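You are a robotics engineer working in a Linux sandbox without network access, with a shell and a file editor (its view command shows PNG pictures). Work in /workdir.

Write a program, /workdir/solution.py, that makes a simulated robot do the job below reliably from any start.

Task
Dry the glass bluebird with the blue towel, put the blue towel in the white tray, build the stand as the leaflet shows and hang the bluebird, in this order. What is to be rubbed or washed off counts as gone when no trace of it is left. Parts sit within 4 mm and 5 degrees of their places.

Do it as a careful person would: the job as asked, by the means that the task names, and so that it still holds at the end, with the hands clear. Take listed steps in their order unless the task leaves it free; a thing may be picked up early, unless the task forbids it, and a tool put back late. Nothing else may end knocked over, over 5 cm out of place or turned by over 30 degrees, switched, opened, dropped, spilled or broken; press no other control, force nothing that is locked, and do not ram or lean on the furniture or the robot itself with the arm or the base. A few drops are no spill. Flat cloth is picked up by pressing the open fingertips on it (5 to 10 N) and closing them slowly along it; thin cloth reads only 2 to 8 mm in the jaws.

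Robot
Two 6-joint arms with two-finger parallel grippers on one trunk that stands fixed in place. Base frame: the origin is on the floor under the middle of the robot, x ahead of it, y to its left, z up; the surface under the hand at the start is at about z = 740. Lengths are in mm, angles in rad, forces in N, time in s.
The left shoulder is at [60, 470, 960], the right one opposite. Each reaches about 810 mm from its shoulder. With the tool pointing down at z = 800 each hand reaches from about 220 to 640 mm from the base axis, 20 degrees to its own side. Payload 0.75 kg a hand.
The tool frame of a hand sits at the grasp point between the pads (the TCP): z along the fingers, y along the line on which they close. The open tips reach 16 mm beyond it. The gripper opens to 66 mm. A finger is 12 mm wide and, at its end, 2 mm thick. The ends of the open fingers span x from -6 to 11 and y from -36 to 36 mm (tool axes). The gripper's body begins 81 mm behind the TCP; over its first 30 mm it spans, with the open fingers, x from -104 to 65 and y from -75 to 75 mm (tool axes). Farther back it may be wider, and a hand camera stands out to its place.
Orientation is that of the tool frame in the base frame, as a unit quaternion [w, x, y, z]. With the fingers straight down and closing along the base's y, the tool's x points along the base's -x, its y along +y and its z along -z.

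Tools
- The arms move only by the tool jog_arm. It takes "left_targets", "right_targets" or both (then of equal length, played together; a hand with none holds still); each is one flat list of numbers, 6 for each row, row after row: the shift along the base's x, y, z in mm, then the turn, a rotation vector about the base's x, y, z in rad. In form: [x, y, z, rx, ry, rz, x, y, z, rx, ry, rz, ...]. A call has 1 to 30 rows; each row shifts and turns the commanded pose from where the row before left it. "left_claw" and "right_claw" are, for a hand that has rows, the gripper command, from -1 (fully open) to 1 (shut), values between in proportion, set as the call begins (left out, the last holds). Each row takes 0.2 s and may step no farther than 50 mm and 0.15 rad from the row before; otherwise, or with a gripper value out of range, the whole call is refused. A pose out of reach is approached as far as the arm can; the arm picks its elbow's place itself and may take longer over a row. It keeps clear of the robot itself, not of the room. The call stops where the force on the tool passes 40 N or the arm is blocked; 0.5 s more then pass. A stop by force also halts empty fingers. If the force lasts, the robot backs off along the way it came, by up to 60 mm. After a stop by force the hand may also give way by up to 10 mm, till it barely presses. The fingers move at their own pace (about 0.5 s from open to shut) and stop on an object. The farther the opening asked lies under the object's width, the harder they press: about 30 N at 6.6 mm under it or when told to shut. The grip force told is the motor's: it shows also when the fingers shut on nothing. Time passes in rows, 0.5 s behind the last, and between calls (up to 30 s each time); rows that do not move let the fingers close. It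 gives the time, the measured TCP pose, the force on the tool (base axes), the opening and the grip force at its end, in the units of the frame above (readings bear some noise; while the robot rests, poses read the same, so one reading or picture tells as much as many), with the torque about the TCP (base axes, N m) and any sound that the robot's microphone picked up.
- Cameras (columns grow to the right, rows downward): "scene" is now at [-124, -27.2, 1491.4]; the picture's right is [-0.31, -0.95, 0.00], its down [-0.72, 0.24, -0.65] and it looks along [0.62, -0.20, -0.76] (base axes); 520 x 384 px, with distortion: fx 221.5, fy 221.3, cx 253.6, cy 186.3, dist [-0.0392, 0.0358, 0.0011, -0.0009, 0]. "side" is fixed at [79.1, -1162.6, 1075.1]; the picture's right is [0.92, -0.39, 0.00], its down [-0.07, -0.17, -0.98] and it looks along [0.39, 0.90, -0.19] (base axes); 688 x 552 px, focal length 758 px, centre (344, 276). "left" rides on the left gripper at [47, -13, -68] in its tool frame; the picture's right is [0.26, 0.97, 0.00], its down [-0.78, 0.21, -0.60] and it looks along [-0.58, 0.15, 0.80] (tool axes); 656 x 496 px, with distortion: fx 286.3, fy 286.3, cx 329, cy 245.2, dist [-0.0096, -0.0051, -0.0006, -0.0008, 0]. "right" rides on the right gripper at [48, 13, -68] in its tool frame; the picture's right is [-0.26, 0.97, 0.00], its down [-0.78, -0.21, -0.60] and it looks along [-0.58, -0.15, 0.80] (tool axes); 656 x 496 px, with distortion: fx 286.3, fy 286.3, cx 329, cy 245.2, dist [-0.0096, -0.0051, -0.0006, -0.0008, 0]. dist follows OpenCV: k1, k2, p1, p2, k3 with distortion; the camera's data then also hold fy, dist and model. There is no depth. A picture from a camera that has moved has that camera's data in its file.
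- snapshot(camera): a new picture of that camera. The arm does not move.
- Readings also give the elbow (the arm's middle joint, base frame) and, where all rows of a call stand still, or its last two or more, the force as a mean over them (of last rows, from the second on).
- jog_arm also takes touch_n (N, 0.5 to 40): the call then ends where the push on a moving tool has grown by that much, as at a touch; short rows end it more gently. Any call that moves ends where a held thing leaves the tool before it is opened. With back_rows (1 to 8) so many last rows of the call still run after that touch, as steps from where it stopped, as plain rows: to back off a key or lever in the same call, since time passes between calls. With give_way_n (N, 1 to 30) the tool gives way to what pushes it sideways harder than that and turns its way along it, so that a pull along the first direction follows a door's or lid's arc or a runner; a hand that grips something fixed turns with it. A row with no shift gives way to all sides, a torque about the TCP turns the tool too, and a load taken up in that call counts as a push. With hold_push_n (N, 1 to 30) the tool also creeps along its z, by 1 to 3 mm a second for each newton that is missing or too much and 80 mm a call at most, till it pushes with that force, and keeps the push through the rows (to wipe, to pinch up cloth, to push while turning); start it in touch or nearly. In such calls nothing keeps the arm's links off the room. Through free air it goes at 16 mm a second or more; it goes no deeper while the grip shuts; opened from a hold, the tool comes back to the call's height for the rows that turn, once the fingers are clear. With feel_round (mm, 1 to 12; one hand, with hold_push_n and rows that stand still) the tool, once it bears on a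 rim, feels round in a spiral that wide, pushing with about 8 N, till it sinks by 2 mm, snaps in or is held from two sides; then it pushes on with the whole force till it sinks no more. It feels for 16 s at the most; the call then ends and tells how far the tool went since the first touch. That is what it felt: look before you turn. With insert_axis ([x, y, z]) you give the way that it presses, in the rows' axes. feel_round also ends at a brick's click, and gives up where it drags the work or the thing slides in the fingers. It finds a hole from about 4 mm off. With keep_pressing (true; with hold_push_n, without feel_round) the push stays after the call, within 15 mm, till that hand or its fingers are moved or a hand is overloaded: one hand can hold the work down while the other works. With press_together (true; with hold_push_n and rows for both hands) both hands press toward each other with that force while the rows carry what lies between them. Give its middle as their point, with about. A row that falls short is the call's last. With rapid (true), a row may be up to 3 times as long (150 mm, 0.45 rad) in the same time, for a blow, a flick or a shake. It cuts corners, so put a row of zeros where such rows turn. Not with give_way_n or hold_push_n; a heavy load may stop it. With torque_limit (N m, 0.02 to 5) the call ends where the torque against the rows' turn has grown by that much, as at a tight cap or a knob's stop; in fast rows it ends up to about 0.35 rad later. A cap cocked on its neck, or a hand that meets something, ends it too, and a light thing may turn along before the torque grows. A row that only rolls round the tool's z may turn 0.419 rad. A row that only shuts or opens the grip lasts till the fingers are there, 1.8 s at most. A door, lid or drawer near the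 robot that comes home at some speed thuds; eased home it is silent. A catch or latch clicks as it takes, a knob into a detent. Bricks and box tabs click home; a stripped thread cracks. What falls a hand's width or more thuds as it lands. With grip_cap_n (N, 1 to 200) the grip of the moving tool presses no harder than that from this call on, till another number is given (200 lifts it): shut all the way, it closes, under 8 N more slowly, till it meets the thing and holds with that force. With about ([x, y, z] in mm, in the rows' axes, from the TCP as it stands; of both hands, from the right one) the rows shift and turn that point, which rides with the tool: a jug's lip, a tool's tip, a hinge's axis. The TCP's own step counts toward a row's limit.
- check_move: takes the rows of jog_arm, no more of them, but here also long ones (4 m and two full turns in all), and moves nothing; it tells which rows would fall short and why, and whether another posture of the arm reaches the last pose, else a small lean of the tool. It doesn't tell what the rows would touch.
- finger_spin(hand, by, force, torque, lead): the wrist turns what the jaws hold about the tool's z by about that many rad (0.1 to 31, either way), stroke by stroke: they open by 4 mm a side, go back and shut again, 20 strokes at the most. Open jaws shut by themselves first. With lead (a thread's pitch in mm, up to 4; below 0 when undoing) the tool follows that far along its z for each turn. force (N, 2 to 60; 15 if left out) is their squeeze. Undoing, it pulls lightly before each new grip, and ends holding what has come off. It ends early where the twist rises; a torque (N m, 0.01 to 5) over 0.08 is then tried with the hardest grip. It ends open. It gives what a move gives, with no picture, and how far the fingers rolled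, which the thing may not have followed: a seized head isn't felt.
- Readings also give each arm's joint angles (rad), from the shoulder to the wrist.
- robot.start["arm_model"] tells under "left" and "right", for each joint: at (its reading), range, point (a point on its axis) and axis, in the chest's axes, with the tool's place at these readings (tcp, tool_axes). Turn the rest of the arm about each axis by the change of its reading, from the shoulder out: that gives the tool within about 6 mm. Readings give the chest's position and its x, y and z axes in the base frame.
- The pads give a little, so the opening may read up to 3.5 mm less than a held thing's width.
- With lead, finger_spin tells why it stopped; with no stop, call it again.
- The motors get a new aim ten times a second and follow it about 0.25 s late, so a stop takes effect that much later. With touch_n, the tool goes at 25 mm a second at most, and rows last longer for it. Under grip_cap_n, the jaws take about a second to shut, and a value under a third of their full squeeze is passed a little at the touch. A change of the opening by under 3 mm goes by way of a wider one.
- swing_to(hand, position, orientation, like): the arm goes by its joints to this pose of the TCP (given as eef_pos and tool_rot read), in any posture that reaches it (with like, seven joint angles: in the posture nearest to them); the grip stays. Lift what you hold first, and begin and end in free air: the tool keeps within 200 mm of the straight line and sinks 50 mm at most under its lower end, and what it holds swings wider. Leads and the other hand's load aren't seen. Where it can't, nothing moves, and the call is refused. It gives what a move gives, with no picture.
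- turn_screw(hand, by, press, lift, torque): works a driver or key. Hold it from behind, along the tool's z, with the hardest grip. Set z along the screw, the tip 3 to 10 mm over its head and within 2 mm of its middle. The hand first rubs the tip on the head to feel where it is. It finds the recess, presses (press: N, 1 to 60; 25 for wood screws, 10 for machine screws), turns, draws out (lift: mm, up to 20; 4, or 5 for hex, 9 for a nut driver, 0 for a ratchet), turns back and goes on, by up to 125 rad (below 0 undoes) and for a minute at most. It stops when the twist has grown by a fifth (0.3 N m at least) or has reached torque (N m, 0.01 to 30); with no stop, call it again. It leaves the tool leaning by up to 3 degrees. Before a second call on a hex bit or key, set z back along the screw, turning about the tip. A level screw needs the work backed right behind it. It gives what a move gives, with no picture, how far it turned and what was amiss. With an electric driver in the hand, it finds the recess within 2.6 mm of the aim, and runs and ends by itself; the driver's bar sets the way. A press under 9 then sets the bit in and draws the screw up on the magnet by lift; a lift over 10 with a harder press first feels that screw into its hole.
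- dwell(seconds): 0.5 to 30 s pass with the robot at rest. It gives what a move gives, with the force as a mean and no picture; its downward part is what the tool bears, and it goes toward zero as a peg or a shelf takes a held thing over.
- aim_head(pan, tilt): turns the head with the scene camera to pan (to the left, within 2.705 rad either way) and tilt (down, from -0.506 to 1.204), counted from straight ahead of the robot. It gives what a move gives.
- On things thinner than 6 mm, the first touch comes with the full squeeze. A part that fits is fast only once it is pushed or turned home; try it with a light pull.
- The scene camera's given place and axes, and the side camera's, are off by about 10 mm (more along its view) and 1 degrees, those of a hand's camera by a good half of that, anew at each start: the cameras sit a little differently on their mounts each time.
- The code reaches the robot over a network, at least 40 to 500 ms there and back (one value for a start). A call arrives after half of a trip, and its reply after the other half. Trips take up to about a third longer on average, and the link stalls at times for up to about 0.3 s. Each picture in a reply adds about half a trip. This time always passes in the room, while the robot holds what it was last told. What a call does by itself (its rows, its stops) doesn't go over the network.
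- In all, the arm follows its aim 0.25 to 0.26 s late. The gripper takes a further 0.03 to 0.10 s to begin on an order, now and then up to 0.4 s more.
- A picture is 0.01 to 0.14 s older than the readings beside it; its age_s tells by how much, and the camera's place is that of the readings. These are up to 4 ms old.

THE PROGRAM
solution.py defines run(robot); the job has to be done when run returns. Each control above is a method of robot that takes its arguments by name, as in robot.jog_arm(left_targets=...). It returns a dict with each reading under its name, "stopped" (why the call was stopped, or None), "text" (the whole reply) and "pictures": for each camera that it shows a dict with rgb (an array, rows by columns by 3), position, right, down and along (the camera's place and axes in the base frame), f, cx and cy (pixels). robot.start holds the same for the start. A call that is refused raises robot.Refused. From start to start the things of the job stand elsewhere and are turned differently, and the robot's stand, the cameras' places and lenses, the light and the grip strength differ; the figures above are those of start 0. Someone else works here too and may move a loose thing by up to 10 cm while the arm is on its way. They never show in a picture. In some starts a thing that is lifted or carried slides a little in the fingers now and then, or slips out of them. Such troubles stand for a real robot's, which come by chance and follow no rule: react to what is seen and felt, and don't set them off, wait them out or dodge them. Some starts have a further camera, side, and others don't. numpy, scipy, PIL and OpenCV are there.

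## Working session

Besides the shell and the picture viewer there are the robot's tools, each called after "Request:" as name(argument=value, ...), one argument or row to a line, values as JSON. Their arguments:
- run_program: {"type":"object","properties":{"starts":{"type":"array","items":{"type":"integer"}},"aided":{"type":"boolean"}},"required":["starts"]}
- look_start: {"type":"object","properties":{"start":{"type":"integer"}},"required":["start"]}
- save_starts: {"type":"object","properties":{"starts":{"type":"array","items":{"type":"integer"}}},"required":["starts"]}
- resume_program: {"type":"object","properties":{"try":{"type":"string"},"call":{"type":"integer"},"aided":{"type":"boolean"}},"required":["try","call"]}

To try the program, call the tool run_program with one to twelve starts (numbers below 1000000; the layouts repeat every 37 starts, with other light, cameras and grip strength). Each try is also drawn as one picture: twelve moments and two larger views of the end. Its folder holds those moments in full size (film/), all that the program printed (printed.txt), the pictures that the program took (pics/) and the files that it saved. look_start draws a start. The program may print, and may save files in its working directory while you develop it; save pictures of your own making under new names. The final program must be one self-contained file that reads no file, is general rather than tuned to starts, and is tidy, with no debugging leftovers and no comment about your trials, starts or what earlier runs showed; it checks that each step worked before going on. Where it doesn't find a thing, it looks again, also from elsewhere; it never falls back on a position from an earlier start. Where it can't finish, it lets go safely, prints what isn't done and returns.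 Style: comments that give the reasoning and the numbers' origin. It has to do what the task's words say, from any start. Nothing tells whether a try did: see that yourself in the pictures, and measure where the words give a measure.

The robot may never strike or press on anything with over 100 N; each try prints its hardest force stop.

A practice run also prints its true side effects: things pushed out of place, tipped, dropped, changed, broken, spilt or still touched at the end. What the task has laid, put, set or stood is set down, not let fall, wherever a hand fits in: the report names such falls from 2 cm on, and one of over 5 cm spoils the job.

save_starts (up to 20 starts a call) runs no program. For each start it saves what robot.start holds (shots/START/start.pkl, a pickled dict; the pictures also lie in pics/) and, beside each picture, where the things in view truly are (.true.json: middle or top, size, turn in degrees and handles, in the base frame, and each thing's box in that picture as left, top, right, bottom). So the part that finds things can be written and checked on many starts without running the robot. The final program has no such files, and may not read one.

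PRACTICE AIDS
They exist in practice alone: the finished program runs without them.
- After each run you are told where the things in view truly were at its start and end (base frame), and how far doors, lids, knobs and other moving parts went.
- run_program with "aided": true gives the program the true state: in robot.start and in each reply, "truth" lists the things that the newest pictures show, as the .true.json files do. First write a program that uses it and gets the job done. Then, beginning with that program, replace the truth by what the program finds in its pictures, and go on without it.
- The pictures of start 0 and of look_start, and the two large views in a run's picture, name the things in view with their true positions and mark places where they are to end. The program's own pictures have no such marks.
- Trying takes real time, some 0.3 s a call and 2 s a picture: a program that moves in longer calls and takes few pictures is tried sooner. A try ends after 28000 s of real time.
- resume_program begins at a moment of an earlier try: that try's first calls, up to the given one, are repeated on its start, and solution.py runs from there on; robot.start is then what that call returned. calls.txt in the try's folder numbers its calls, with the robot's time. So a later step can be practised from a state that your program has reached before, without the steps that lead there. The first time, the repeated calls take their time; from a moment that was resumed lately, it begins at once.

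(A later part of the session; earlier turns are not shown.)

```bash
cd /workdir && cat src/g_rig.py
```

```text
# ----------------------------------------------------------------------------------------------
# The robot as a whole: what stands in its way, and looking
# ----------------------------------------------------------------------------------------------
HOME = {"left": pose((300, 400, 1050), tool_axes(0, 0)), "right": pose((300, -560, 1050), tool_axes(0, 0))}
ROOM = {"table": Box((150, -1500, 600), (1200, 900, TABLE)), "platform": Box((-400, -700, 600), (185, 700, 835))}
# Until the table has been surveyed, anything as tall as an upright may stand on it, and a leaflet at its back.
UNSEEN = {"unseen": Box((200, -1500, 600), (1200, 900, TABLE + 215)), "unseen back": Box((590, -1500, 600), (1200, 900, TABLE + 275))}
# Overlapping patches that cover each arm's part of the table, from the middle outward.
ZONES = {"right": [(530, -20), (460, -250), (640, -330), (520, -470)], "left": [(530, 0), (440, 190), (640, 20)]}
RODS = ("first upright", "second upright")
# What a thing may lie on or against; these must not mask it in a search.
PARTNERS = {"bird": ("block",), "holder": RODS, "upright": ("holder", "bar"), "bar": ("hook",), "hook": ("bar", "holder"),
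            "towel": ("base", "bird", "block", "bar", "holder", "hook")}


def patch(centre, half_x, half_y):
    return grid((-half_x, 0, half_x), (-half_y, 0, half_y), 0) + centre


def steep_and_new(eyes, centre, weight=1.0):
    """Rates lines of sight: from above, and from where none of the eyes has been."""
    used = [unit(eye - centre) for eye in eyes]
    return lambda lines: 2 * unit(lines)[:, 2] + weight * np.min([np.linalg.norm(unit(lines) - u, axis=1) for u in used] + [np.full(len(lines), 0.7)], 0)


class Rig:
    def __init__(self, robot):
        self.robot, self.last = robot, robot.start
        self.rng, self.belief, self.touching = np.random.default_rng(1), Belief(), False
        self.room, self.lost, self.kept = dict(ROOM), set(), 0
        self.low, self.high = np.full(2, 1e4), np.full(2, -1e4)     # the bounds of where the job's things were seen
        self.arms = self.left, self.right = Arm(self, "left"), Arm(self, "right")

    def call(self, name, **arguments):
        self.last = getattr(self.robot, name)(**arguments)
        for arm in self.arms:
            q = inverse(arm.side, arm.reading())
            if np.isfinite(q).all():
                self.belief.move_arm(arm.side, q)
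        return self.last

    def lose(self, name):
        """The thing is not where it was. Its old place only tells where to begin to look."""
        if self.belief.parent[name]:
            self.belief.attach(name, None)
        self.lost.add(name)

    def check_grips(self):
        for arm in self.arms:
            if arm.held and arm.opening < arm.least_gap:
                name, arm.held = arm.held, None
                self.lose(name)
                raise Trouble("the %s slipped out of the %s hand" % (name, arm.side))

    def things(self):
        return [name for name in self.belief.value if name.split()[-1] in KINDS and kind_of(name).solids and name not in self.lost]

    def obstacles(self, ignore=()):
        boxes = [box for name, box in self.room.items() if name not in ignore]
        if "unseen" not in self.room:       # other people's things lie to the right of the job's, and a leaflet stands behind them
            boxes += [Box((150, -1500, 600), (1200, self.low[1] - 25, TABLE + 22)), Box((590, -1500, 600), (1200, self.low[1] - 110, TABLE + 275))]
        for name in self.things():
            if name not in ignore and name not in (self.left.held, self.right.held):
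                boxes += [box.moved(self.belief[name]) for box in kind_of(name).solids]
        return boxes

    @contextlib.contextmanager
    def reserving(self, placed):
        """Counts things as if they stood at these places too; placed holds (name, pose)."""
        before = self.room
        self.room = {**before, **{(len(before), k, j): box.moved(T) for k, (name, T) in enumerate(placed) for j, box in enumerate(kind_of(name).solids)}}
        try:
            yield
        finally:
            self.room = before

    def park(self, arm):
        if arm.miss(HOME[arm.side]) > 30 and not any(arm.travel(HOME[arm.side], margin) for margin in (25, 12, 5)):
            raise Trouble("the %s arm has no free way back" % arm.side)

    def viewpoints(self, arm, points, distance, worth, through, margin):
        """Tool poses, best first, from which the hand's camera has the points in free sight, from
        not much farther than distance. worth rates the lines from the points to the camera;
        through names the things that the points belong to."""
        n, mount, lens = 6000, self.belief.value[arm.side + " camera"], arm.lens
        lens.hidden = finger_mask(lens, mount, arm.opening)
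        # Draw the tool's axes about the outward direction, and the spot in the picture.
        out = points.mean(0) - SHOULDER[arm.side]
        R = tool_axes(np.arctan2(out[1], out[0]) + self.rng.normal(size=n) * 0.9, self.rng.uniform(-0.3, 1.9, n), self.rng.uniform(-2.9, 2.9, n))
        spot = self.rng.uniform((-0.55, -0.6, 1), (0.55, 0.4, 1), (n, 3))
        far = distance * np.exp(self.rng.uniform(0, 0.8, n))
        sight = (R @ (unit(spot) @ mount[:3, :3].T)[..., None])[..., 0] * far[:, None]
        T = pose(points.mean(0) - sight - R @ mount[:3, 3], R)
        q = inverse(arm.side, T)
        keep = (joint_room(q) > 0.06) & (sight[:, 2] < 0.25 * far)
        T, q, sight, far = T[keep], q[keep], sight[keep], far[keep]
        cameras = T @ mount
        eyes = cameras[:, None, :3, 3]
        pixels = lens.pixel((points - eyes) @ cameras[:, :3, :3], np.eye(4))
        seen = np.all([lens.sees(pixels + d) for d in ((25, 0), (-25, 0), (0, 25), (0, -25))], 0)
        seen &= ~balls_block(arm.other.balls(arm.other.posture, load=False), points, eyes)
        for name in set(self.things()) - set(through):
            for box in kind_of(name).solids:
                seen &= box.moved(self.belief[name]).entry(points, eyes - points) > 1
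        score = 4 * seen.mean(1) - np.log(far / distance) - 0.12 * np.linalg.norm(q - arm.posture, axis=1) + worth(-sight)
        best = [k for k in np.argsort(-score)[:600] if seen[k].any()]
        for k in range(0, len(best), 50):
            yield from T[best[k:k + 50]][arm.room(q[best[k:k + 50]]) > margin]

    def view(self, arm, points, distance, worth, through, margin=22.0):
        for T in itertools.islice(self.viewpoints(arm, points, distance, worth, through, margin), 0, 60, 12):
            if arm.travel(T, margin):
                return arm.look()
        return None

    def keep(self, view):
        """Gives a view its own camera pose in the belief, so that it serves after the arm has moved
        on. The last ten are kept."""
        name, self.kept = "view %d" % (self.kept % 10), self.kept + 1
        self.belief.put(name, np.eye(4), np.zeros(6), view.name)
        self.belief.attach(name, None)
        view.name, view.number = name, self.kept
        return view

    def overview(self, points, distance, earlier=(), novelty=1.0, arm=None):
        """A kept view of points on the table, by that arm or else by the nearer free one."""
        centre = points.mean(0)
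        arms = [arm] if arm else sorted((a for a in self.arms if not a.held), key=lambda a: norm(centre - SHOULDER[a.side]))
        for arm in arms:
            if not arm.other.held and norm(arm.other.tool[:2, 3] - centre[:2]) < 380:
                self.park(arm.other)
            arm.jaws(66)
            worth = steep_and_new([view.camera[:3, 3] for view in earlier], centre, novelty)
            view = self.view(arm, points, distance, worth, set(self.things()) - {"leaflet"}, 25)
            if view is not None:
                return [self.keep(view)]
        return []

    def edge_fit(self, views, name, tries=2, found=None):
        return self.belief.fit(views, [name], [other for other in self.things() if other != name], tries, self.rng, found)

    def trusted(self, fit, share=0.5):
        """Corrects the belief by a fit if enough of the edges were where they should be."""
        good = bool(fit.count >= 12 and fit.share > share and fit.surprise < 40)
        if good:
            self.belief.accept(fit)
        return good

    def match(self, view, name, tries=2):
        return self.trusted(self.edge_fit([view], name, tries))

    def sights(self, views, name):
        masks = set(self.things()) - {name, *PARTNERS.get(name.split()[-1], ())}
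        for view in views:
            view.camera = self.belief[view.name]
        return [Sight(view, [box.moved(self.belief[other]) for other in masks for box in kind_of(other).covers]) for view in views]

    def note(self, name):
        self.lost.discard(name)
        if name != "leaflet":
            corners = at(self.belief[name], kind_of(name).corners)[:, :2]
            self.low, self.high = np.minimum(self.low, corners.min(0)), np.maximum(self.high, corners.max(0))

    def adopt(self, views, name, poses, spread, share):
        """Starts the thing anew at whichever of the poses its edges bear out best, if any."""
        before, best = self.belief.state(), None
        for T in poses:
            self.belief.put(name, T, spread)
            fit = self.edge_fit(views, name, 4, T)
            if best is None or fit.score > best[0].score:
                best = fit, self.belief.state()
        self.belief.restore(best[1])
        if not self.trusted(best[0], share):
            self.belief.restore(before)
            return False
        self.note(name)
        return True

    def spot(self, views, name):
        """Finds a thing in the views, also where someone has moved it; tells whether it did."""
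        known, kind = name in self.things(), kind_of(name)
        stay = self.edge_fit(views, name, 4) if known else None
        if name == "hook" or (known and self.belief.parent[name]):      # a search in one view cannot tell their poses
            return known and self.trusted(stay, 0.55)
        sights, looks = self.sights(views, name), LOOKS[name.split()[-1]]
        found, value = search(sights, looks, kind.rests, self.rng)
        if value > 0.72 and not (known and likeness(sights, looks, self.belief[name][None])[0] > value - 0.06):
            share = max(0.6, stay.share + 0.1 if known else 0)
            if known and self.trusted(self.edge_fit(views, name, 2, found), share):       # it was the arm that was off
                return True
            if self.adopt(views, name, [found @ twin for twin in kind.twins], lying(40, 0.2), share):
                return True
        return known and self.trusted(stay, 0.55)

    def spot_towel(self, views):
        found = find_towel(self.sights(views, "towel"))
        if found is None:
            return False
        self.belief.put("towel", shifted(found, (self.support(found[:3, 3], "towel") - TABLE) * EZ), lying(5, 0.1))
        self.note("towel")
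        return True

    def support(self, point, name):
        """The height of what the open fingertips would meet about that point."""
        above = ring(point, 30, 8) * (1, 1, 0) + (TABLE + 70) * EZ
        return TABLE + 70 - min(box.entry(above, 0 * above - EZ).min() for box in self.obstacles((name, *RODS)))

    def spot_hook(self, views):
        """Brass lumps in the views are looked at from near by, till one proves to be the hook."""
        sights, tried = self.sights(views, "hook"), [np.zeros(3)]
        for _ in range(3):
            cube, value = find_cube(sights, self.rng, lambda p: on_table(p) & (np.linalg.norm(p[..., None, :] - tried, axis=-1).min(-1) > 40))
            if value < 0.6:
                break
            tried.append(cube)
            close = []
            for distance in (150, 120, 120):
                close += self.overview(patch(cube, 25, 25), distance, close, 3.0)
                near = self.sights(close, "hook")
                better, value = find_cube(near, self.rng, lambda p: np.linalg.norm(p - tried[-1], axis=-1) < 45)
                if value < 0.6:
                    break
                cube = better
                if len(close) > 1:
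                    T, misfit = find_hook(near, cube, self.rng)
                    if misfit < 2.2 and self.adopt(close, "hook", [T], loose(10, 0.15), 0.62):
                        return True
        return False

    def find(self, views, name):
        if name == "towel":
            return self.spot_towel(views)
        return self.spot(views, name) or (name == "hook" and self.spot_hook(views))

    def locate(self, name):
        """Looks for a thing at its last place, then about it, then all over the table."""
        places = [(patch(vec(x, y, TABLE), 130, 180), 380) for zones in ZONES.values() for x, y in zones]
        if name in self.belief.value:
            corners = at(self.belief[name], kind_of(name).corners)
            centre, half = corners.mean(0), np.ptp(corners, axis=0) / 2
            below = vec(*centre[:2], TABLE)
            places.sort(key=lambda place: norm(place[0].mean(0) - below))
            places = [(patch(below, 150, 150), 330)] * 2 + places
            if name not in self.lost:
                places.insert(0, (patch(centre, half[0] + 10, half[1] + 10), 110 + 0.9 * norm(half)))
        views = []
        for k, (points, distance) in enumerate(places):
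            views += self.overview(points, distance, views[-2:])
            views = [view for view in views[-4:] if view.number > self.kept - 10]
            if views and self.find(views, name):
                return
            if k and name in self.things():
                self.lose(name)
        raise Trouble("the %s was not found" % name)

    def calibrate(self, arm):
        """The fingers in their own camera's picture tell where that camera really sits."""
        names, good = ["%s finger%+d" % (arm.side, s) for s in (-1, 1)], []
        for opening in (45, 66):
            arm.jaws(opening)
            view = arm.look()
            view.hidden[:] = False
            for s, name in zip((-1, 1), names):
                self.belief.put(name, pose((0, s * arm.opening / 2, 0)), loose(0.05, 0.0005), arm.side)
            good.append(self.trusted(self.belief.fit([view], names, (), 6, self.rng), 0.6))
        return all(good)

    def survey(self):
        """Both hands look over the table from above. The base is easy to tell in a single view, so
        it calibrates the arms; the other things are then sought in all the views together."""
        self.room.update(UNSEEN)
        belief, calibrated, views = self.belief, set(), []
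        wanted = ("base", "leaflet", "holder", "bird", "tray", "bar", "towel")
        for _ in range(3):
            earlier, views = views, []
            for arm in (self.left, self.right):
                self.park(arm.other)
                for x, y in ZONES[arm.side]:
                    points = patch(vec(x, y, TABLE), 130, 180)
                    view = self.view(arm, points, 380, steep_and_new([v.camera[:3, 3] for v in earlier + views], points.mean(0)), wanted, 25)
                    if view is not None:
                        if arm not in calibrated and self.calibrate(arm):
                            calibrated.add(arm)
                            view = arm.look()
                        self.spot([view], "base")
                        views.append(self.keep(view))
            for name in wanted:
                if name not in belief.value and self.find(views, name):
                    if name == "bird":
                        belief.put("block", flat(*belief[name][:2, 3], yaw_of(belief[name])), lying(2, 0.02))
                    for rod, x in zip(RODS, HOLDER_HOLES[::-1]) if name == "holder" else ():
                        belief.put(rod, pose((x, 0, HOLDER_FLOOR)), vec(0.7, 0.7, 0.3, 0.012, 0.012, 0.001), "holder")
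            if len(calibrated) == 2 and all(name in belief.value for name in wanted):
                break
        else:
            raise Trouble("not found: " + ", ".join(name for name in wanted if name not in belief.value))
        self.room = dict(ROOM)
        if not self.spot_hook(views):
            self.locate("hook")
```

```bash
cd /workdir && cat src/h_hands.py
```

```text
# ----------------------------------------------------------------------------------------------
# Picking up, setting down and lining up
# ----------------------------------------------------------------------------------------------
BACK = pose((0, 0, -35))        # from a grasp to where the hand begins its straight way in
RISE = 45.0                     # lifts an upright clear of its 32 mm deep hole
RELAY = 4.0                     # the cost of setting a thing down to take it anew
PINCH = 12.0                    # from the towel's grasp to 8 mm under it: the arm gives about 1 mm for each newton


class Hands(Rig):
    def __init__(self, robot):
        super().__init__(robot)
        self.taken_from = {}

    def go(self, arm, T, margin=18.0, speed=180.0):
        """Travels to T; the other arm makes room if it must."""
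        q = inverse(arm.side, T)
        if arm.room(q) < min(30, arm.room(q, ("other arm",)) - 1):
            self.park(arm.other)
        if not arm.travel(T, margin, speed):
            self.park(arm.other)
            if not any(arm.travel(T, less, speed) for less in (margin, margin / 2)):
                raise Trouble("no free way for the %s arm" % arm.side)

    def strains(self, arm, name, places, grasps, slack=0.0):
        """For each of the thing's places and each grasp, the strain there, on the way in and lifted."""
        T, opening = np.asarray(places)[:, None] @ grasps, kind_of(name).grasps.widths.max() + kind_of(name).grasps.play
        cost = arm.strain(T, opening, (name,), slack)
        for other in (T @ BACK, shifted(T, RISE * EZ)):
            ok = np.isfinite(cost)
            cost[ok] = np.maximum(cost[ok], arm.strain(other[ok], opening, (name,), slack))
        return cost

    def pick_costs(self, arm, name):
        """For each hold the least cost of taking the thing where it is, and the grasp that has it."""
        grasps = kind_of(name).grasps
        cost = (grasps.costs + self.strains(arm, name, [self.belief[name]], grasps.poses)[0]).reshape(len(grasps.holds), -1)
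        return cost.min(1), cost.argmin(1) + cost.shape[1] * np.arange(len(cost))

    def put_costs(self, arm, name, goals, which):
        """For each hold the least cost of bringing the thing to a goal. Goals are poses and their costs."""
        holds = kind_of(name).grasps.holds
        cost = np.full(len(holds), np.inf)
        if which.any() and len(goals[0]):
            cost[which] = (self.strains(arm, name, goals[0], holds[which]) + goals[1][:, None]).min(0)
        return cost

    def choose(self, name, goals, picks):
        """The cost, arm and grasp that best suit both the thing's present place and a goal."""
        options = []
        for arm, (cost, grasp) in picks.items():
            cost = cost + self.put_costs(arm, name, goals, np.isfinite(cost))
            options.append((cost.min(), arm, grasp[cost.argmin()]))
        return min(options, key=lambda option: option[0])

    def stations(self, name, goals):
        """Free places to lay the thing down, each with the cost of going on from there to the goals."""
        kind, n, home = kind_of(name), 3000, self.taken_from.get(name, self.belief[name])
        near = np.linspace(0, 1, n)[:, None] ** 2 * self.rng.normal(size=(n, 3)) * (180, 180, 6 if name != "towel" else 1)
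        places = pose(np.c_[home[:2, 3] + near[:, :2], np.full(n, TABLE)], about(2, yaw_of(home) + near[:, 2])) @ kind.rests[self.rng.integers(len(kind.rests), size=n)]
        corners = at(places, kind.corners)[..., :2]
        places = places[np.all((corners > self.low - 5) & (corners < np.minimum(self.high + 5, (680, 1e4))), (1, 2))]
        gaps = clearance(moved_balls(places, kind.balls), self.obstacles((name, "table")))
        order = np.argsort(-np.minimum(gaps, 30) + 12 * self.rng.random(len(gaps)))[:60 if name == "towel" else 140]
        order = order[gaps[order] > (-6 if name == "towel" else 8)]
        places, crowding = places[order], 8 / (gaps[order] + 10)
        grasps, steps, value = kind.grasps, {}, np.full(len(places), np.inf)
        for arm in self.arms:
            steps[arm] = self.strains(arm, name, places, grasps.holds)
            onward = self.put_costs(arm, name, goals, np.isfinite(steps[arm]).any(0))
            value = np.minimum(value, (steps[arm] + grasps.hold_costs + onward).min(1) + RELAY + crowding)
        for step in steps.values() if len(places) else ():          # or by way of one more such place
            value = np.minimum(value, (step + grasps.hold_costs + (step + value[:, None]).min(0)).min(1) + RELAY + crowding)
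        return places[np.isfinite(value)], value[np.isfinite(value)]

    def best_goal(self, arm, goals):
        """The goal that suits the way the thing is really held, and its cost."""
        if not len(goals[0]):
            return None, np.inf
        cost = self.strains(arm, arm.held, goals[0], inv(self.belief.value[arm.held])[None], 1.5)[:, 0] + goals[1]
        return goals[0][cost.argmin()], cost.min()

    def fetch(self, name, goals):
        """Gets the thing into a hand so that it can go to one of the goals, if need be by laying it
        down on the way. Returns the arm and that goal."""
        for _ in range(8):
            arm = next((arm for arm in self.arms if arm.held == name), None)
            if arm:
                goal, cost = self.best_goal(arm, goals)
                if np.isfinite(cost):
                    return arm, goal
                self.put_by(arm, goals)
            self.locate(name)
            picks = {arm: self.pick_costs(arm, name) for arm in self.arms}
            best = self.choose(name, goals, picks)
            if best[0] > 2 * RELAY:
                best = min(best, self.choose(name, self.stations(name, goals), picks), key=lambda option: option[0])
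            if not np.isfinite(best[0]):
                break
            self.take(best[1], name, best[2])
        raise Trouble("no hand can get a fitting hold of the %s" % name)

    def take(self, arm, name, k):
        """Takes the thing with its grasp k, and lifts it unless it is the base."""
        belief, grasps, planned = self.belief, kind_of(name).grasps, self.belief[name]
        G, hold, width = grasps.poses[k], grasps.holds[grasps.hold[k]], grasps.widths[grasps.hold[k]]
        self.taken_from[name] = planned
        if name == "towel":
            return self.pinch(arm, G)
        arm.jaws(grasps.widths.max() + grasps.play)
        self.go(arm, planned @ G @ BACK)
        arm.way_back = [arm.tool]
        for back in (14, 0):
            if not self.spot([arm.look()], name):
                raise Trouble("the %s is not where it was" % name)
            change = gap_between(planned @ G, belief[name] @ G)
            if norm(change[:3]) > 15 or norm(change[3:]) > 0.25:
                raise Trouble("the %s has been moved" % name)
            arm.line(belief[name] @ G @ pose((0, 0, -back)), speed=30)
        self.match(arm.look(), name)
        if arm.miss(belief[name] @ G) > 0.8:
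            arm.settle(belief[name] @ G)
        off = gap_between(np.eye(4), inv(arm.tool) @ belief[name] @ G) * (1, 0, 1, 0, 1, 0)     # the pads square it up
        self.touching = True
        arm.jaws(0)
        if not -4.0 < arm.opening - width < 3.0 + 15 * grasps.slants[k]:
            raise Trouble("the jaws read %.1f mm on the %s" % (arm.opening, name))
        held, askew = nudged(np.eye(4), off) @ inv(hold), 0.012 + 0.5 * grasps.slants[k]
        belief.put(name, held, spread_about(vec(1.5, 0.2, 1.5, 0, 0.04, 0) + askew * vec(8, 0, 8, 1, 0.3, 1), held[:3, 3]), arm.side)
        arm.held, arm.least_gap = name, max(width - 8, 1.0)
        if name != "base":
            self.lift(arm, RISE)
            self.check_hold(arm)

    def lift(self, arm, height):
        arm.way_back = [shifted(arm.tool, height * EZ)]
        arm.line(shifted(arm.tool, 10 * EZ), speed=20)
        arm.line(*arm.way_back)
        self.touching = False

    def pinch(self, arm, G):
        """The open fingertips press on the cloth and close along it in steps."""
        belief = self.belief
        arm.jaws(66)
        self.go(arm, shifted(belief["towel"] @ G, 60 * EZ))
        sights, points = self.sights([arm.look()], "towel"), at(belief["towel"], np.vstack([ring(6 * EZ, r, 16) for r in (25, 50)]))
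        blue, seen = sights[0].read(points, sights[0].view.colours["blue"])
        if np.sum(seen & (blue < 0.2)) > 0.3 * seen.sum():
            raise Trouble("the towel is not where it was")
        arm.way_back, self.touching = [arm.tool], True
        arm.line(shifted(belief["towel"] @ G, -PINCH * EZ))
        for opening in (50, 35, 20, 8, 0):
            arm.jaws(opening)
        if arm.opening < 0.8:
            raise Trouble("the fingers shut on no cloth")
        belief.put("towel", inv(G), loose(5, 0.1), arm.side)
        arm.held, arm.least_gap = "towel", 0.6
        self.lift(arm, 70)

    def check_hold(self, arm):
        """Sees anew how the thing sits between the pads, for it may have slid or turned there."""
        name, view, before = arm.held, arm.look(), self.belief.state()
        self.belief.loosen(name, spread_about(vec(6, 0.1, 6, 0.01, 0.15, 0.01), self.belief.value[name][:3, 3]))
        wide, loosened = self.edge_fit([view], name, 10), self.belief.state()
        self.belief.restore(before)
        self.belief.loosen(name, spread_about(vec(2.5, 0.05, 2.5, 0.002, 0.04, 0.002), self.belief.value[name][:3, 3]))
        fit = self.edge_fit([view], name, 3)
        if wide.share > fit.share + 0.08:
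            self.belief.restore(loosened)
            fit = wide
        return self.trusted(fit, 0.45)

    def tool_for(self, arm, place):
        """The tool pose that puts the held thing at place."""
        return place @ inv(self.belief.value[arm.held])

    def let_go(self, arm, T, spread, parent=None):
        """Opens the jaws and backs off; the thing is then taken to be at T in the parent's frame."""
        name, arm.held = arm.held, None
        self.belief.put(name, T, spread, parent)
        arm.way_back = [shifted(arm.tool, 60 * EZ) if name == "towel" else arm.tool @ BACK]
        arm.jaws(min(arm.opening + kind_of(name).grasps.play - 2, 66))
        arm.line(*arm.way_back)
        self.touching, arm.way_on = False, []

    def set_down(self, arm, place):
        name = arm.held
        self.go(arm, self.tool_for(arm, shifted(place, (70 if name == "towel" else RISE) * EZ)), 35 if name == "towel" else 18)
        if name != "towel":
            self.check_hold(arm)
        arm.way_back = [arm.tool]
        arm.line(self.tool_for(arm, shifted(place, 5 * EZ)))
        self.touching = True
        arm.line(self.tool_for(arm, shifted(place, -1.5 * EZ)), speed=15)
        self.let_go(arm, place, loose(3, 0.12) if name == "hook" else lying(4, 0.08))
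        self.note(name)

    def put_by(self, arm, goals):
        """Lays the held thing on the table, where it can best be taken on to the goals."""
        place, cost = self.best_goal(arm, self.stations(arm.held, goals))
        if not np.isfinite(cost):
            raise Trouble("there is no free place for the %s" % arm.held)
        self.set_down(arm, place)

    def watch(self, watcher, name, point, target, distance):
        """Takes the watcher to where it learns most about how a point of one thing lies to the target."""
        known = np.linalg.inv(self.belief.between(name, point, target) + 0.01 * np.eye(3))

        def worth(lines):       # from 17 to 45 degrees up: flatter hides the holes, steeper the part's end
            e, blur = unit(lines), 0.1 + 0.0012 * np.linalg.norm(lines, axis=1)
            left = np.linalg.inv(known + (np.eye(3) - e[:, :, None] * e[:, None, :]) / blur[:, None, None] ** 2)
            slope = np.maximum(0.3 - e[:, 2], e[:, 2] - 0.7).clip(0)
            return -0.8 * np.log(left[:, 0, 0] + left[:, 1, 1] + 0.3 * left[:, 2, 2]) - 8 * slope

        spots = at(self.belief[name], point) + np.vstack([np.zeros(3), 18 * np.eye(3), -18 * np.eye(3)])
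        return self.view(watcher, spots, distance, worth, (target, name))

    def recover(self):
        """Takes the hands out of touch the way they came."""
        for arm in self.arms:
            way, arm.way_back, arm.way_on = arm.way_back, [], []
            try:
                if arm.held == "base":
                    self.let_go(arm, flat(*self.belief["base"][:2, 3], yaw_of(self.belief["base"])), lying(8, 0.12))
                elif way:
                    if not arm.held and arm.value("grasp_force") > 3:
                        arm.jaws(min(arm.opening + 14, 66))
                    arm.line(*way, speed=30)
            except Trouble as trouble:
                print("Backing off:", trouble)
        self.touching = False
```

```bash
cd /workdir && cat src/i_job.py
```

```text
# ----------------------------------------------------------------------------------------------
# The job
# ----------------------------------------------------------------------------------------------
# The parts' places in the base's frame, in the leaflet's order. An upright sinks 30 mm into its
# socket, the bar rests on the uprights' shoulders and the hook points to the name plate's side.
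SEAT = 4.0
BAR_HEIGHT = SEAT + ROD_SHOULDER + BAR_HALF
PARTS = {RODS[0]: pose((-SOCKET_X, 0, SEAT)), RODS[1]: pose((SOCKET_X, 0, SEAT)), "bar": pose((0, 0, BAR_HEIGHT)),
         "hook": pose((0, 0, BAR_HEIGHT + BAR_HALF))}
# The turns that leave a part the same.
SAME = {"upright": about(2, degrees(0, 360, 15)), "hook": [np.eye(3)], "bar": [about(2, a) @ about(0, b) for a in (0, np.pi) for b in (0, np.pi)]}
# The way of the ring's middle in the hook's frame: from in front of the tip down into the dip.
RING_WAY = np.array([(0, -54, 8), (0, -48, 8), (0, -40, 5.5), WIRE[2]])
RING_DROP = 4.9     # the ring is 12 mm wide inside and the wire 2.2 mm thick
# The panes' middles in an order that keeps the fingertips on the glass. They stay over the block
# too, for pressing on the overhang would tip the bird.
WIPE_TOUR = np.clip([PANES[k][1].mean(0) for k in (3, 0, 3, 1, 2, 5, 6, 13, 7, 8, 11, 12, 13, 10, 9, 4, 3)], (-30, -62, 0), (30, 48, 9))
WIPE_TOUR[1, 1] = 48
TOUCH_HEIGHT = 7.5  # of the fingertips over the block when they rest on the bird with the cloth between
# Dry panes stay under 0.045 and wet ones pass 0.1; the small head pane is mostly lead, which shines by itself.
WET = np.where(np.arange(len(PANES)) == 9, 0.16, 0.06)


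def as_goals(poses, costs=0.0):
    return np.array(poses), np.zeros(len(poses)) + costs


def goals_of(name, stand):
    """Where a part may go, for a base at stand. The bird faces the front, and may come a little
    turned or with its tail forward, since it swings true by itself."""
    if name != "bird":
        return as_goals(stand @ PARTS[name] @ pose(R=SAME[name.split()[-1]]))
    swings = [(yaw, lean) for yaw in (0, -0.2, 0.2) for lean in (0, 0.17)]
    return as_goals([stand @ PARTS["hook"] @ pose(WIRE[2], about(2, yaw) @ about(0, np.pi / 2 - lean)) @ pose(-RING) for yaw, lean in swings],
                    [4 * abs(yaw) + 4 * lean for yaw, lean in swings])


def stand_up_to(name, stand):
    """The base and the parts that are in place before this one."""
    return [("base", stand)] + [(part, stand @ T) for part, T in itertools.takewhile(lambda item: item[0] != name, PARTS.items())]


def drags(starts, rng, last):
    """For each start (x, y, yaw) a random way to drag the base by one socket: straight, round and
    straight again. It is too heavy to lift, and turns about its far end like a trailer; 40 mm of
    pull for each radian make the grip follow that without slipping. Returns the ends held and the ways.
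    The last drag brings the name plate round to the left, give or take."""
    n = len(starts)
    end = rng.choice((-1, 1), n)
    angle = wrap(np.pi + 0.3 * rng.normal(size=n) - starts[:, 2]) if last else rng.uniform(-2.2, 2.2, n)
    angle = np.clip(angle, -2.3, 2.3)[:, None]
    first, then = (rng.uniform(-90, 130, (n, 1)).clip(0) for _ in range(2))
    pulls = np.hstack([np.tile(part, count) / count for part, count in ((first, 6), (40 * np.abs(angle), 24), (then, 6))])
    yaws = starts[:, 2:] + angle * ramp(np.arange(37), 6, 30)
    ahead = end[:, None, None] * np.stack([np.cos(yaws), np.sin(yaws)], -1)
    tails = np.cumsum(np.concatenate([starts[:, None, :2] - 100 * ahead[:, :1], pulls[..., None] * ahead[:, 1:]], 1), 1)
    return end, np.concatenate([tails + 100 * ahead, yaws[..., None]], -1)


def planar(states):
    return pose(np.concatenate([states[..., :2], np.full(states.shape[:-1] + (1,), TABLE)], -1), about(2, states[..., 2]))


class Job(Hands):
    def tray_goals(self):
        """The towel's long side goes along the tray's."""
        return as_goals([self.belief["tray"] @ pose((0, 0, 8), about(2, a)) for a in (-np.pi / 2, np.pi / 2)])

    def wipe(self, depth):
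        belief = self.belief
        tour = at(belief["bird"], WIPE_TOUR * (1, 1, 0) + (TOUCH_HEIGHT - 4) * EZ)
        far = tour[np.linalg.norm(tour - SHOULDER["left"], axis=1).argmax()]
        turns = about(2, degrees(0, 360, 15))
        arm, _ = self.fetch("towel", as_goals(pose(far + 4 * EZ, turns)))
        ways = self.tool_for(arm, pose(tour, turns[:, None]))
        turned = np.linalg.norm(turn_of(ways[:, 0, :3, :3] @ arm.tool[:3, :3].T), axis=1)
        way = ways[np.argmin(arm.strain(ways, 2, ("bird", "block"), 1.5).max(1) + 0.1 * turned)]
        self.go(arm, shifted(way[0], 70 * EZ), 35)
        self.touching = True
        way = shifted(way, -depth * EZ)
        for strokes in (way[:1], way[1:], way[-2::-1]):
            arm.way_back = [shifted(strokes[-1], 70 * EZ)]
            arm.line(*strokes, speed=35)
        self.lift(arm, 70)
        self.put_by(arm, self.tray_goals())

    def wet_panes(self):
        """Looks at the bird closely from two sides. A pane that neither view shows counts as wet."""
        self.locate("bird")
        views, readings = [], [np.full(len(PANES), np.nan)]
        for _ in range(4):
            points = at(self.belief["bird"], grid((-45, 40), (-70, 0, 60), BIRD_FACE))
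            for view in self.overview(points, 130, views, 1.5):
                views.append(view)
                if self.match(view, "bird", 4):
                    view.camera = self.belief[view.name]
                    readings.append(glints(view, self.belief["bird"]))
            worst = np.fmax.reduce(readings)
            if len(readings) > 2 and np.isfinite(worst).all():
                break
        return int(np.sum(~(worst < WET)))

    def dry_bird(self):
        """Each further round presses harder: 5 mm under the touch gives some 6 N."""
        for depth in (5.0, 7.0, 8.0):
            self.attempt(self.wipe, depth)
            if not self.attempt(self.wet_panes):
                return
        print("Some panes of the bluebird still glint after three rounds of wiping.")

    def stow_towel(self):
        if not any(arm.held for arm in self.arms):
            self.locate("tray")
        arm, goal = self.fetch("towel", self.tray_goals())
        self.set_down(arm, goal)
        self.locate("towel")
        if np.abs(at(inv(self.belief["tray"]), self.belief["towel"][:3, 3])[:2]).max() > 25:
            raise Trouble("the towel hangs over the tray's rim")

    def footprints(self, ignore):
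        """Points along the outlines of all that the base could run into."""
        points = []
        for name in set(self.things()) - {"base", "bird", *RODS, *ignore}:
            for box in kind_of(name).solids:
                (hx, hy, hz), T = box.half, self.belief[name] @ box.frame
                points += [at(T, border(-hx, hx, -hy, hy, z, 12)) for z in (-hz, hz)[:1 + (name in ("hook", "bar"))]]
        return np.vstack(points)[:, :2].astype(np.float32)

    def slab_gaps(self, ways, points):
        """The least gap between the slab and the points, or the front of the known table, along each way."""
        gaps = []
        for x, y, yaw in np.moveaxis(ways.astype(np.float32), 0, -1)[..., None]:
            c, s, dx, dy = np.cos(yaw), np.sin(yaw), points[:, 0] - x, points[:, 1] - y
            apart = np.maximum(np.abs(c * dx + s * dy) - 100, np.abs(c * dy - s * dx) - 45).min(1)
            gaps.append(np.minimum(apart, (x - 100 * np.abs(c) - 45 * np.abs(s))[:, 0] - self.low[0] + 10))
        return np.array(gaps).T

    def build_cost(self, stand, picks, limit=np.inf):
        """How well the hands could build the stand and hang the bird with the base at stand."""
        total, was = 0.0, self.lost
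        self.lost = was | {"base"}
        for name in ("bird", "hook", "bar", *RODS[::-1]):
            with self.reserving(stand_up_to(name, stand)):
                goals = goals_of(name, stand)
                cost = self.choose(name, goals, picks[name])[0]
                if name in ("bar", "hook") and cost > 2 * RELAY:
                    anew = kind_of(name).grasps.hold_costs + 2 * RELAY
                    cost = min(cost, self.choose(name, goals, {self.right: (anew, np.zeros(len(anew)))})[0])
            total += cost
            if total >= limit:
                break
        self.lost = was
        return total if total < limit else np.inf

    def drag_grasp(self, end, way):
        """The cost, arm and grasp for one drag."""
        grasps, options = KINDS["base"].grasps, []
        which = np.flatnonzero(grasps.poses[:, 0, 3] * end > 0)
        for arm in self.arms:
            cost, able = grasps.costs[which], np.arange(len(which))
            worst = self.strains(arm, "base", planar(way[[0, -1]]), grasps.poses[which]).max(0)
            able = able[np.isfinite(worst)]
            worst[able] = np.maximum(worst[able], arm.strain(planar(way[4:-1:4])[:, None] @ grasps.poses[which[able]], 35, ("base",)).max(0, initial=0))
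            options.append(((cost + worst).min(), arm, which[(cost + worst).argmin()]))
        return min(options, key=lambda option: option[0])

    def plan_base(self, picks, limit, ignore=()):
        """The cheapest of many random plans of one or two drags that end in a place fit for building,
        as (cost, ends held, ways); None if none comes under the limit."""
        points, start = self.footprints(ignore), vec(*self.belief["base"][:2, 3], yaw_of(self.belief["base"]))
        least = min(12.0, self.slab_gaps(start[None, None], points)[0, 0] - 1)

        def free(ends, ways):
            gaps = self.slab_gaps(ways, points)
            ok = gaps.min(1) > least
            length = np.linalg.norm(np.diff(ways * (1, 1, 100), axis=1), axis=-1).sum(1)
            return ends[ok], ways[ok], (1.5 + length / 300 + 40 / (gaps[:, 3:].min(1).clip(0) + 5))[ok], np.flatnonzero(ok)

        plans = [(cost, [end], [way]) for end, way, cost, _ in zip(*free(*drags(np.tile(start, (600, 1)), self.rng, True)))]
        ends, ways, costs, _ = free(*drags(np.tile(start, (1200, 1)), self.rng, False))
        if len(ends):
            first = self.rng.integers(len(ends), size=3000)
            plans += [(costs[first[k]] + cost, [ends[first[k]], end], [ways[first[k]], way])
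                      for end, way, cost, k in zip(*free(*drags(ways[first, -1], self.rng, True)))]
        cells = {}
        for plan in sorted(plans, key=lambda plan: plan[0]):
            cells.setdefault(tuple(np.round(plan[2][-1][-1] / (30, 30, 0.2))), []).append(plan)
        if not cells:
            return None
        # Hanging the bird asks most of the place, so it sorts them before the whole cost is reckoned.
        cells = list(cells.values())
        stands = planar(np.array([cell[0][2][-1][-1] for cell in cells]))
        hung = stands @ inv(stands[0]) @ goals_of("bird", stands[0])[0][0]
        was, self.lost = self.lost, self.lost | {"base", *ignore}
        rank = [cell[0][0] for cell in cells] + np.min([(self.strains(arm, "bird", hung, KINDS["bird"].grasps.holds) + picks["bird"][arm][0]).min(1) for arm in self.arms], 0)
        self.lost, best = was | set(ignore), None
        for k in np.argsort(rank)[:14]:
            for cost, ends, ways in cells[k][:4] if np.isfinite(rank[k]) else ():
                cost += sum(0.5 * self.drag_grasp(end, way)[0] for end, way in zip(ends, ways))
                if cost < limit:
                    cost += self.build_cost(planar(ways[-1][-1]), picks, limit - cost)
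                    if cost < limit:
                        best, limit = (cost, ends, ways), cost
                    break
        self.lost = was
        return best

    def drag(self, end, way):
        cost, arm, k = self.drag_grasp(end, way)
        self.take(arm, "base", k)
        way = way[np.r_[True, np.any(np.diff(way, axis=0) != 0, axis=1)]]
        arm.line(*(planar(way[1:]) @ KINDS["base"].grasps.poses[k]), speed=70)
        self.recover()

    def set_aside(self, name, stand, keep_off=()):
        """Moves a loose part out of the way, to where it can later be taken for its place."""
        with self.reserving([*stand_up_to(name, stand), *keep_off]):
            stations = self.stations(name, goals_of(name, stand))
        self.set_down(*self.fetch(name, stations))

    def place_base(self):
        """The bird has to come from the name plate's side, so the base is turned and pulled to where
        the arms can work on it. After each drag it is looked at and the rest planned anew."""
        for _ in range(7):
            self.locate("base")
            picks = {name: {arm: self.pick_costs(arm, name) for arm in self.arms} for name in ("bird", "hook", "bar", *RODS)}
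            here = self.build_cost(self.belief["base"], picks)
            plan = self.plan_base(picks, here - 1)
            loose_parts = [name for name in ("hook", "bar") if norm(self.belief[name][:3, 3] - self.belief["base"][:3, 3]) < 330]
            cleared = self.plan_base(picks, (plan[0] if plan else here) - 2 * RELAY, loose_parts) if loose_parts else None
            if cleared:
                swept = np.vstack(cleared[2])
                in_way = [name for name in loose_parts if self.slab_gaps(swept[None], self.footprints(set(self.things()) - {name})).min() < 25]
                for name in in_way:
                    self.set_aside(name, planar(swept[-1]), [("base", T @ pose((0, y, 0))) for T in planar(swept[::4]) for y in (-20, 20)])
                plan = cleared
            if plan is None:
                if np.isfinite(here):
                    return
                raise Trouble("no place to build the stand was found")
            self.drag(plan[1][0], plan[2][0])
        raise Trouble("the base did not come to a place fit for building")

    def line_up(self, arm, joints, distance, limit=0.45):
        """The other hand looks till each joint (a point of the held thing, and the part that it meets)
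        is known to within limit across."""
        name = arm.held
        for point, target in joints:
            good = 0
            for _ in range(5):
                view = self.watch(arm.other, name, point, target, distance)
                if view is None:
                    continue
                seen = self.match_stand(view, name)
                good += target in seen and name in seen
                if good > (len(joints) == 1) and np.linalg.eigvalsh(self.belief.between(name, point, target)[:2, :2]).max() < limit ** 2:
                    break
            if not good:
                raise Trouble("the %s and the %s could not be seen together" % (name, target))

    def match_stand(self, view, held):
        """Matches all that has been built, then the held part; returns what was seen."""
        return [name for name in ("base", *(part for part in PARTS if self.belief.parent[part] in ("base", "bar")), held) if self.match(view, name)]

    def insert(self, arm, place, depth, joints, distance):
        """place(h) is the held part's pose h above where it begins to enter."""
        name = arm.held
        self.go(arm, self.tool_for(arm, place(30)))
        self.check_hold(arm)
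        seated = self.tool_for(arm, place(-depth))
        arm.way_back, arm.way_on = [self.tool_for(arm, place(30))], [seated, seated @ BACK]
        arm.line(self.tool_for(arm, place(13)))
        self.line_up(arm, joints, distance)
        for height in (5, 2):
            arm.line(self.tool_for(arm, place(height)), speed=20)
            self.match_stand(arm.other.look(), name)

        def sunk():
            return -gap_between(place(0), self.belief[name])[2]

        # The command goes on past the mouth: a part that missed it stays behind and presses with a few newtons.
        self.touching = True
        arm.line(self.tool_for(arm, place(-8)), speed=15)
        if sunk() < 3.5:
            arm.send([arm.command] * 2, hold_push_n=8, feel_round=4, insert_axis=[0, 0, -1])
            if sunk() < 3.5:
                raise Trouble("the %s did not find its hole" % name)
        arm.line(self.tool_for(arm, place(-depth - 4)), speed=20)
        if sunk() < depth - 3:
            arm.send([arm.command] * 10, hold_push_n=14, insert_axis=[0, 0, -1])
            if sunk() < depth - 4:
                raise Trouble("the %s sticks %.0f mm above its seat" % (name, depth - sunk()))

    def fit_rod(self, name):
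        belief = self.belief
        arm, goal = self.fetch(name, goals_of(name, belief["base"]))
        goal = inv(belief["base"]) @ goal
        self.insert(arm, lambda h: belief["base"] @ shifted(goal, (SOCKET_TOP - SEAT + h) * EZ), SOCKET_TOP - SEAT, [(np.zeros(3), "base")], 140)
        self.let_go(arm, PARTS[name], vec(0.2, 0.2, 0.2, 0.012, 0.012, 0.001), "base")

    def fit_bar(self):
        belief, hook = self.belief, self.belief["hook"]
        if not any(arm.held == "bar" for arm in self.arms) and "hook" not in self.lost:
            if clearance(moved_balls(hook, KINDS["hook"].balls), [box.moved(belief["bar"]) for box in KINDS["bar"].solids]) < 4:
                self.set_aside("hook", belief["base"])
        arm, goal = self.fetch("bar", goals_of("bar", belief["base"]))
        flip = (inv(belief["base"]) @ goal)[:3, :3]

        def place(h):
            a, b = (at(belief[rod], (0, 0, ROD_LENGTH)) for rod in RODS)
            return pose((a + b) / 2 + (BAR_HALF + h) * EZ, about(2, np.arctan2(b[1] - a[1], b[0] - a[0])) @ flip)

        self.insert(arm, place, ROD_LENGTH - ROD_SHOULDER, [(flip.T @ (PARTS[rod][0, 3], 0, -BAR_HALF), rod) for rod in RODS], 140)
        self.let_go(arm, PARTS["bar"], vec(2, 2, 0.7, 0.02, 0.005, 0.02), "base")
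        for rod in RODS:
            belief.loosen(rod, vec(0, 0, 0, 0.008, 0.008, 0))

    def fit_hook(self):
        belief = self.belief
        arm, _ = self.fetch("hook", goals_of("hook", belief["base"]))
        self.insert(arm, lambda h: belief["bar"] @ pose((0, 0, BAR_HALF + PEG + h)), PEG, [(-PEG * EZ, "bar")], 120)
        self.let_go(arm, pose((0, 0, BAR_HALF)), vec(0.3, 0.3, 0.5, 0.03, 0.03, 0.05), "bar")
        belief.loosen("bar", vec(1.5, 1.5, 0.1, 0.01, 0.001, 0.01))

    def hang_bird(self):
        belief = self.belief
        arm, goal = self.fetch("bird", goals_of("bird", belief["base"]))
        lean = (inv(belief["base"]) @ goal)[:3, :3]

        def tool(ring_place):
            return self.tool_for(arm, pose(at(belief["hook"], ring_place), belief["base"][:3, :3] @ lean) @ pose(-RING))

        self.go(arm, tool(RING_WAY[0] - 30 * EY), speed=100)
        self.check_hold(arm)
        arm.way_back, arm.way_on = [arm.tool], [tool(WIRE[2] - 10 * EZ)]
        arm.line(tool(RING_WAY[0]))
        self.line_up(arm, [(RING, "hook")], 170, 0.8)
        self.match_stand(arm.look(), "bird")
        arm.way_back = [tool(p) for p in RING_WAY[::-1]] + arm.way_back
        for p in RING_WAY[1:]:
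            arm.line(tool(p), speed=15)
        # Only a ring that is on the wire holds the hand up when that is sent 7 mm lower.
        self.touching = True
        arm.line(tool(WIRE[2] - (RING_DROP + 7) * EZ), speed=15)
        below = WIRE[2, 2] - at(inv(belief["hook"]), at(belief["bird"], RING))[2]
        if below > RING_DROP + 5:
            raise Trouble("the bluebird's ring missed the hook")
        arm.line(tool(WIRE[2] - (below - 0.5) * EZ), speed=15)
        self.let_go(arm, pose(WIRE[2] - RING_DROP * EZ, about(0, np.pi / 2)) @ pose(-RING), spread_about(vec(1.5, 1.5, 1, 0.08, 0.08, 0.2), -RING[1] * EZ), "hook")
        arm.line(arm.tool @ BACK @ BACK)

    def confirm(self, name):
        """Looks whether a part that has been let go is still at its place."""
        points = at(self.belief[name], kind_of(name).corners[::3])
        views = []
        for _ in range(3):
            arm = self.left if name == "bird" else self.right
            front = self.belief["base"][:3, 1] * (-1 if name == "bird" else 0)
            novel = steep_and_new([view.camera[:3, 3] for view in views], points.mean(0), 2.0)
            view = self.view(arm, points, 200, lambda lines: novel(lines) - 2 * np.abs(unit(lines)[:, 2]) + 3 * unit(lines) @ front, ("base", "bird", *PARTS))
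            if view is not None:
                if name in self.match_stand(view, name):
                    return
                views.append(view)
        self.lose(name)
        raise Trouble("the %s is not at its place" % name)

    def mount(self, name):
        if self.belief.parent[name] not in ("base", "bar", "hook"):
            {"bar": self.fit_bar, "hook": self.fit_hook, "bird": self.hang_bird}.get(name, lambda: self.fit_rod(name))()
        self.confirm(name)

    def attempt(self, step, *arguments):
        """Each step takes up from whatever state it finds, so after a trouble it is simply begun again."""
        for tries_left in range(4, -1, -1):
            try:
                return step(*arguments)
            except Trouble as trouble:
                print("Trouble:", trouble)
                self.recover()
                if not tries_left:
                    raise

    def withdraw(self):
        """Lays down whatever is still held and takes both hands clear."""
        for arm in self.arms:
            try:
                if arm.held:
                    self.put_by(arm, as_goals([self.taken_from[arm.held]]))
                self.park(arm)
            except Trouble as trouble:
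                print("Withdrawing:", trouble)


def run(robot):
    job = Job(robot)
    steps = [("find the things", job.attempt, job.survey), ("dry the bluebird", job.dry_bird),
             ("put the towel in the tray", job.attempt, job.stow_towel), ("set the base ready", job.attempt, job.place_base),
             *[("fit the " + name, job.attempt, job.mount, name) for name in PARTS], ("hang the bluebird", job.attempt, job.mount, "bird")]
    for k, (_, step, *arguments) in enumerate(steps):
        try:
            step(*arguments)
        except Trouble:
            print("Not done: " + "; ".join(title for title, *_ in steps[k:]) + ".")
            break
    job.withdraw()
```

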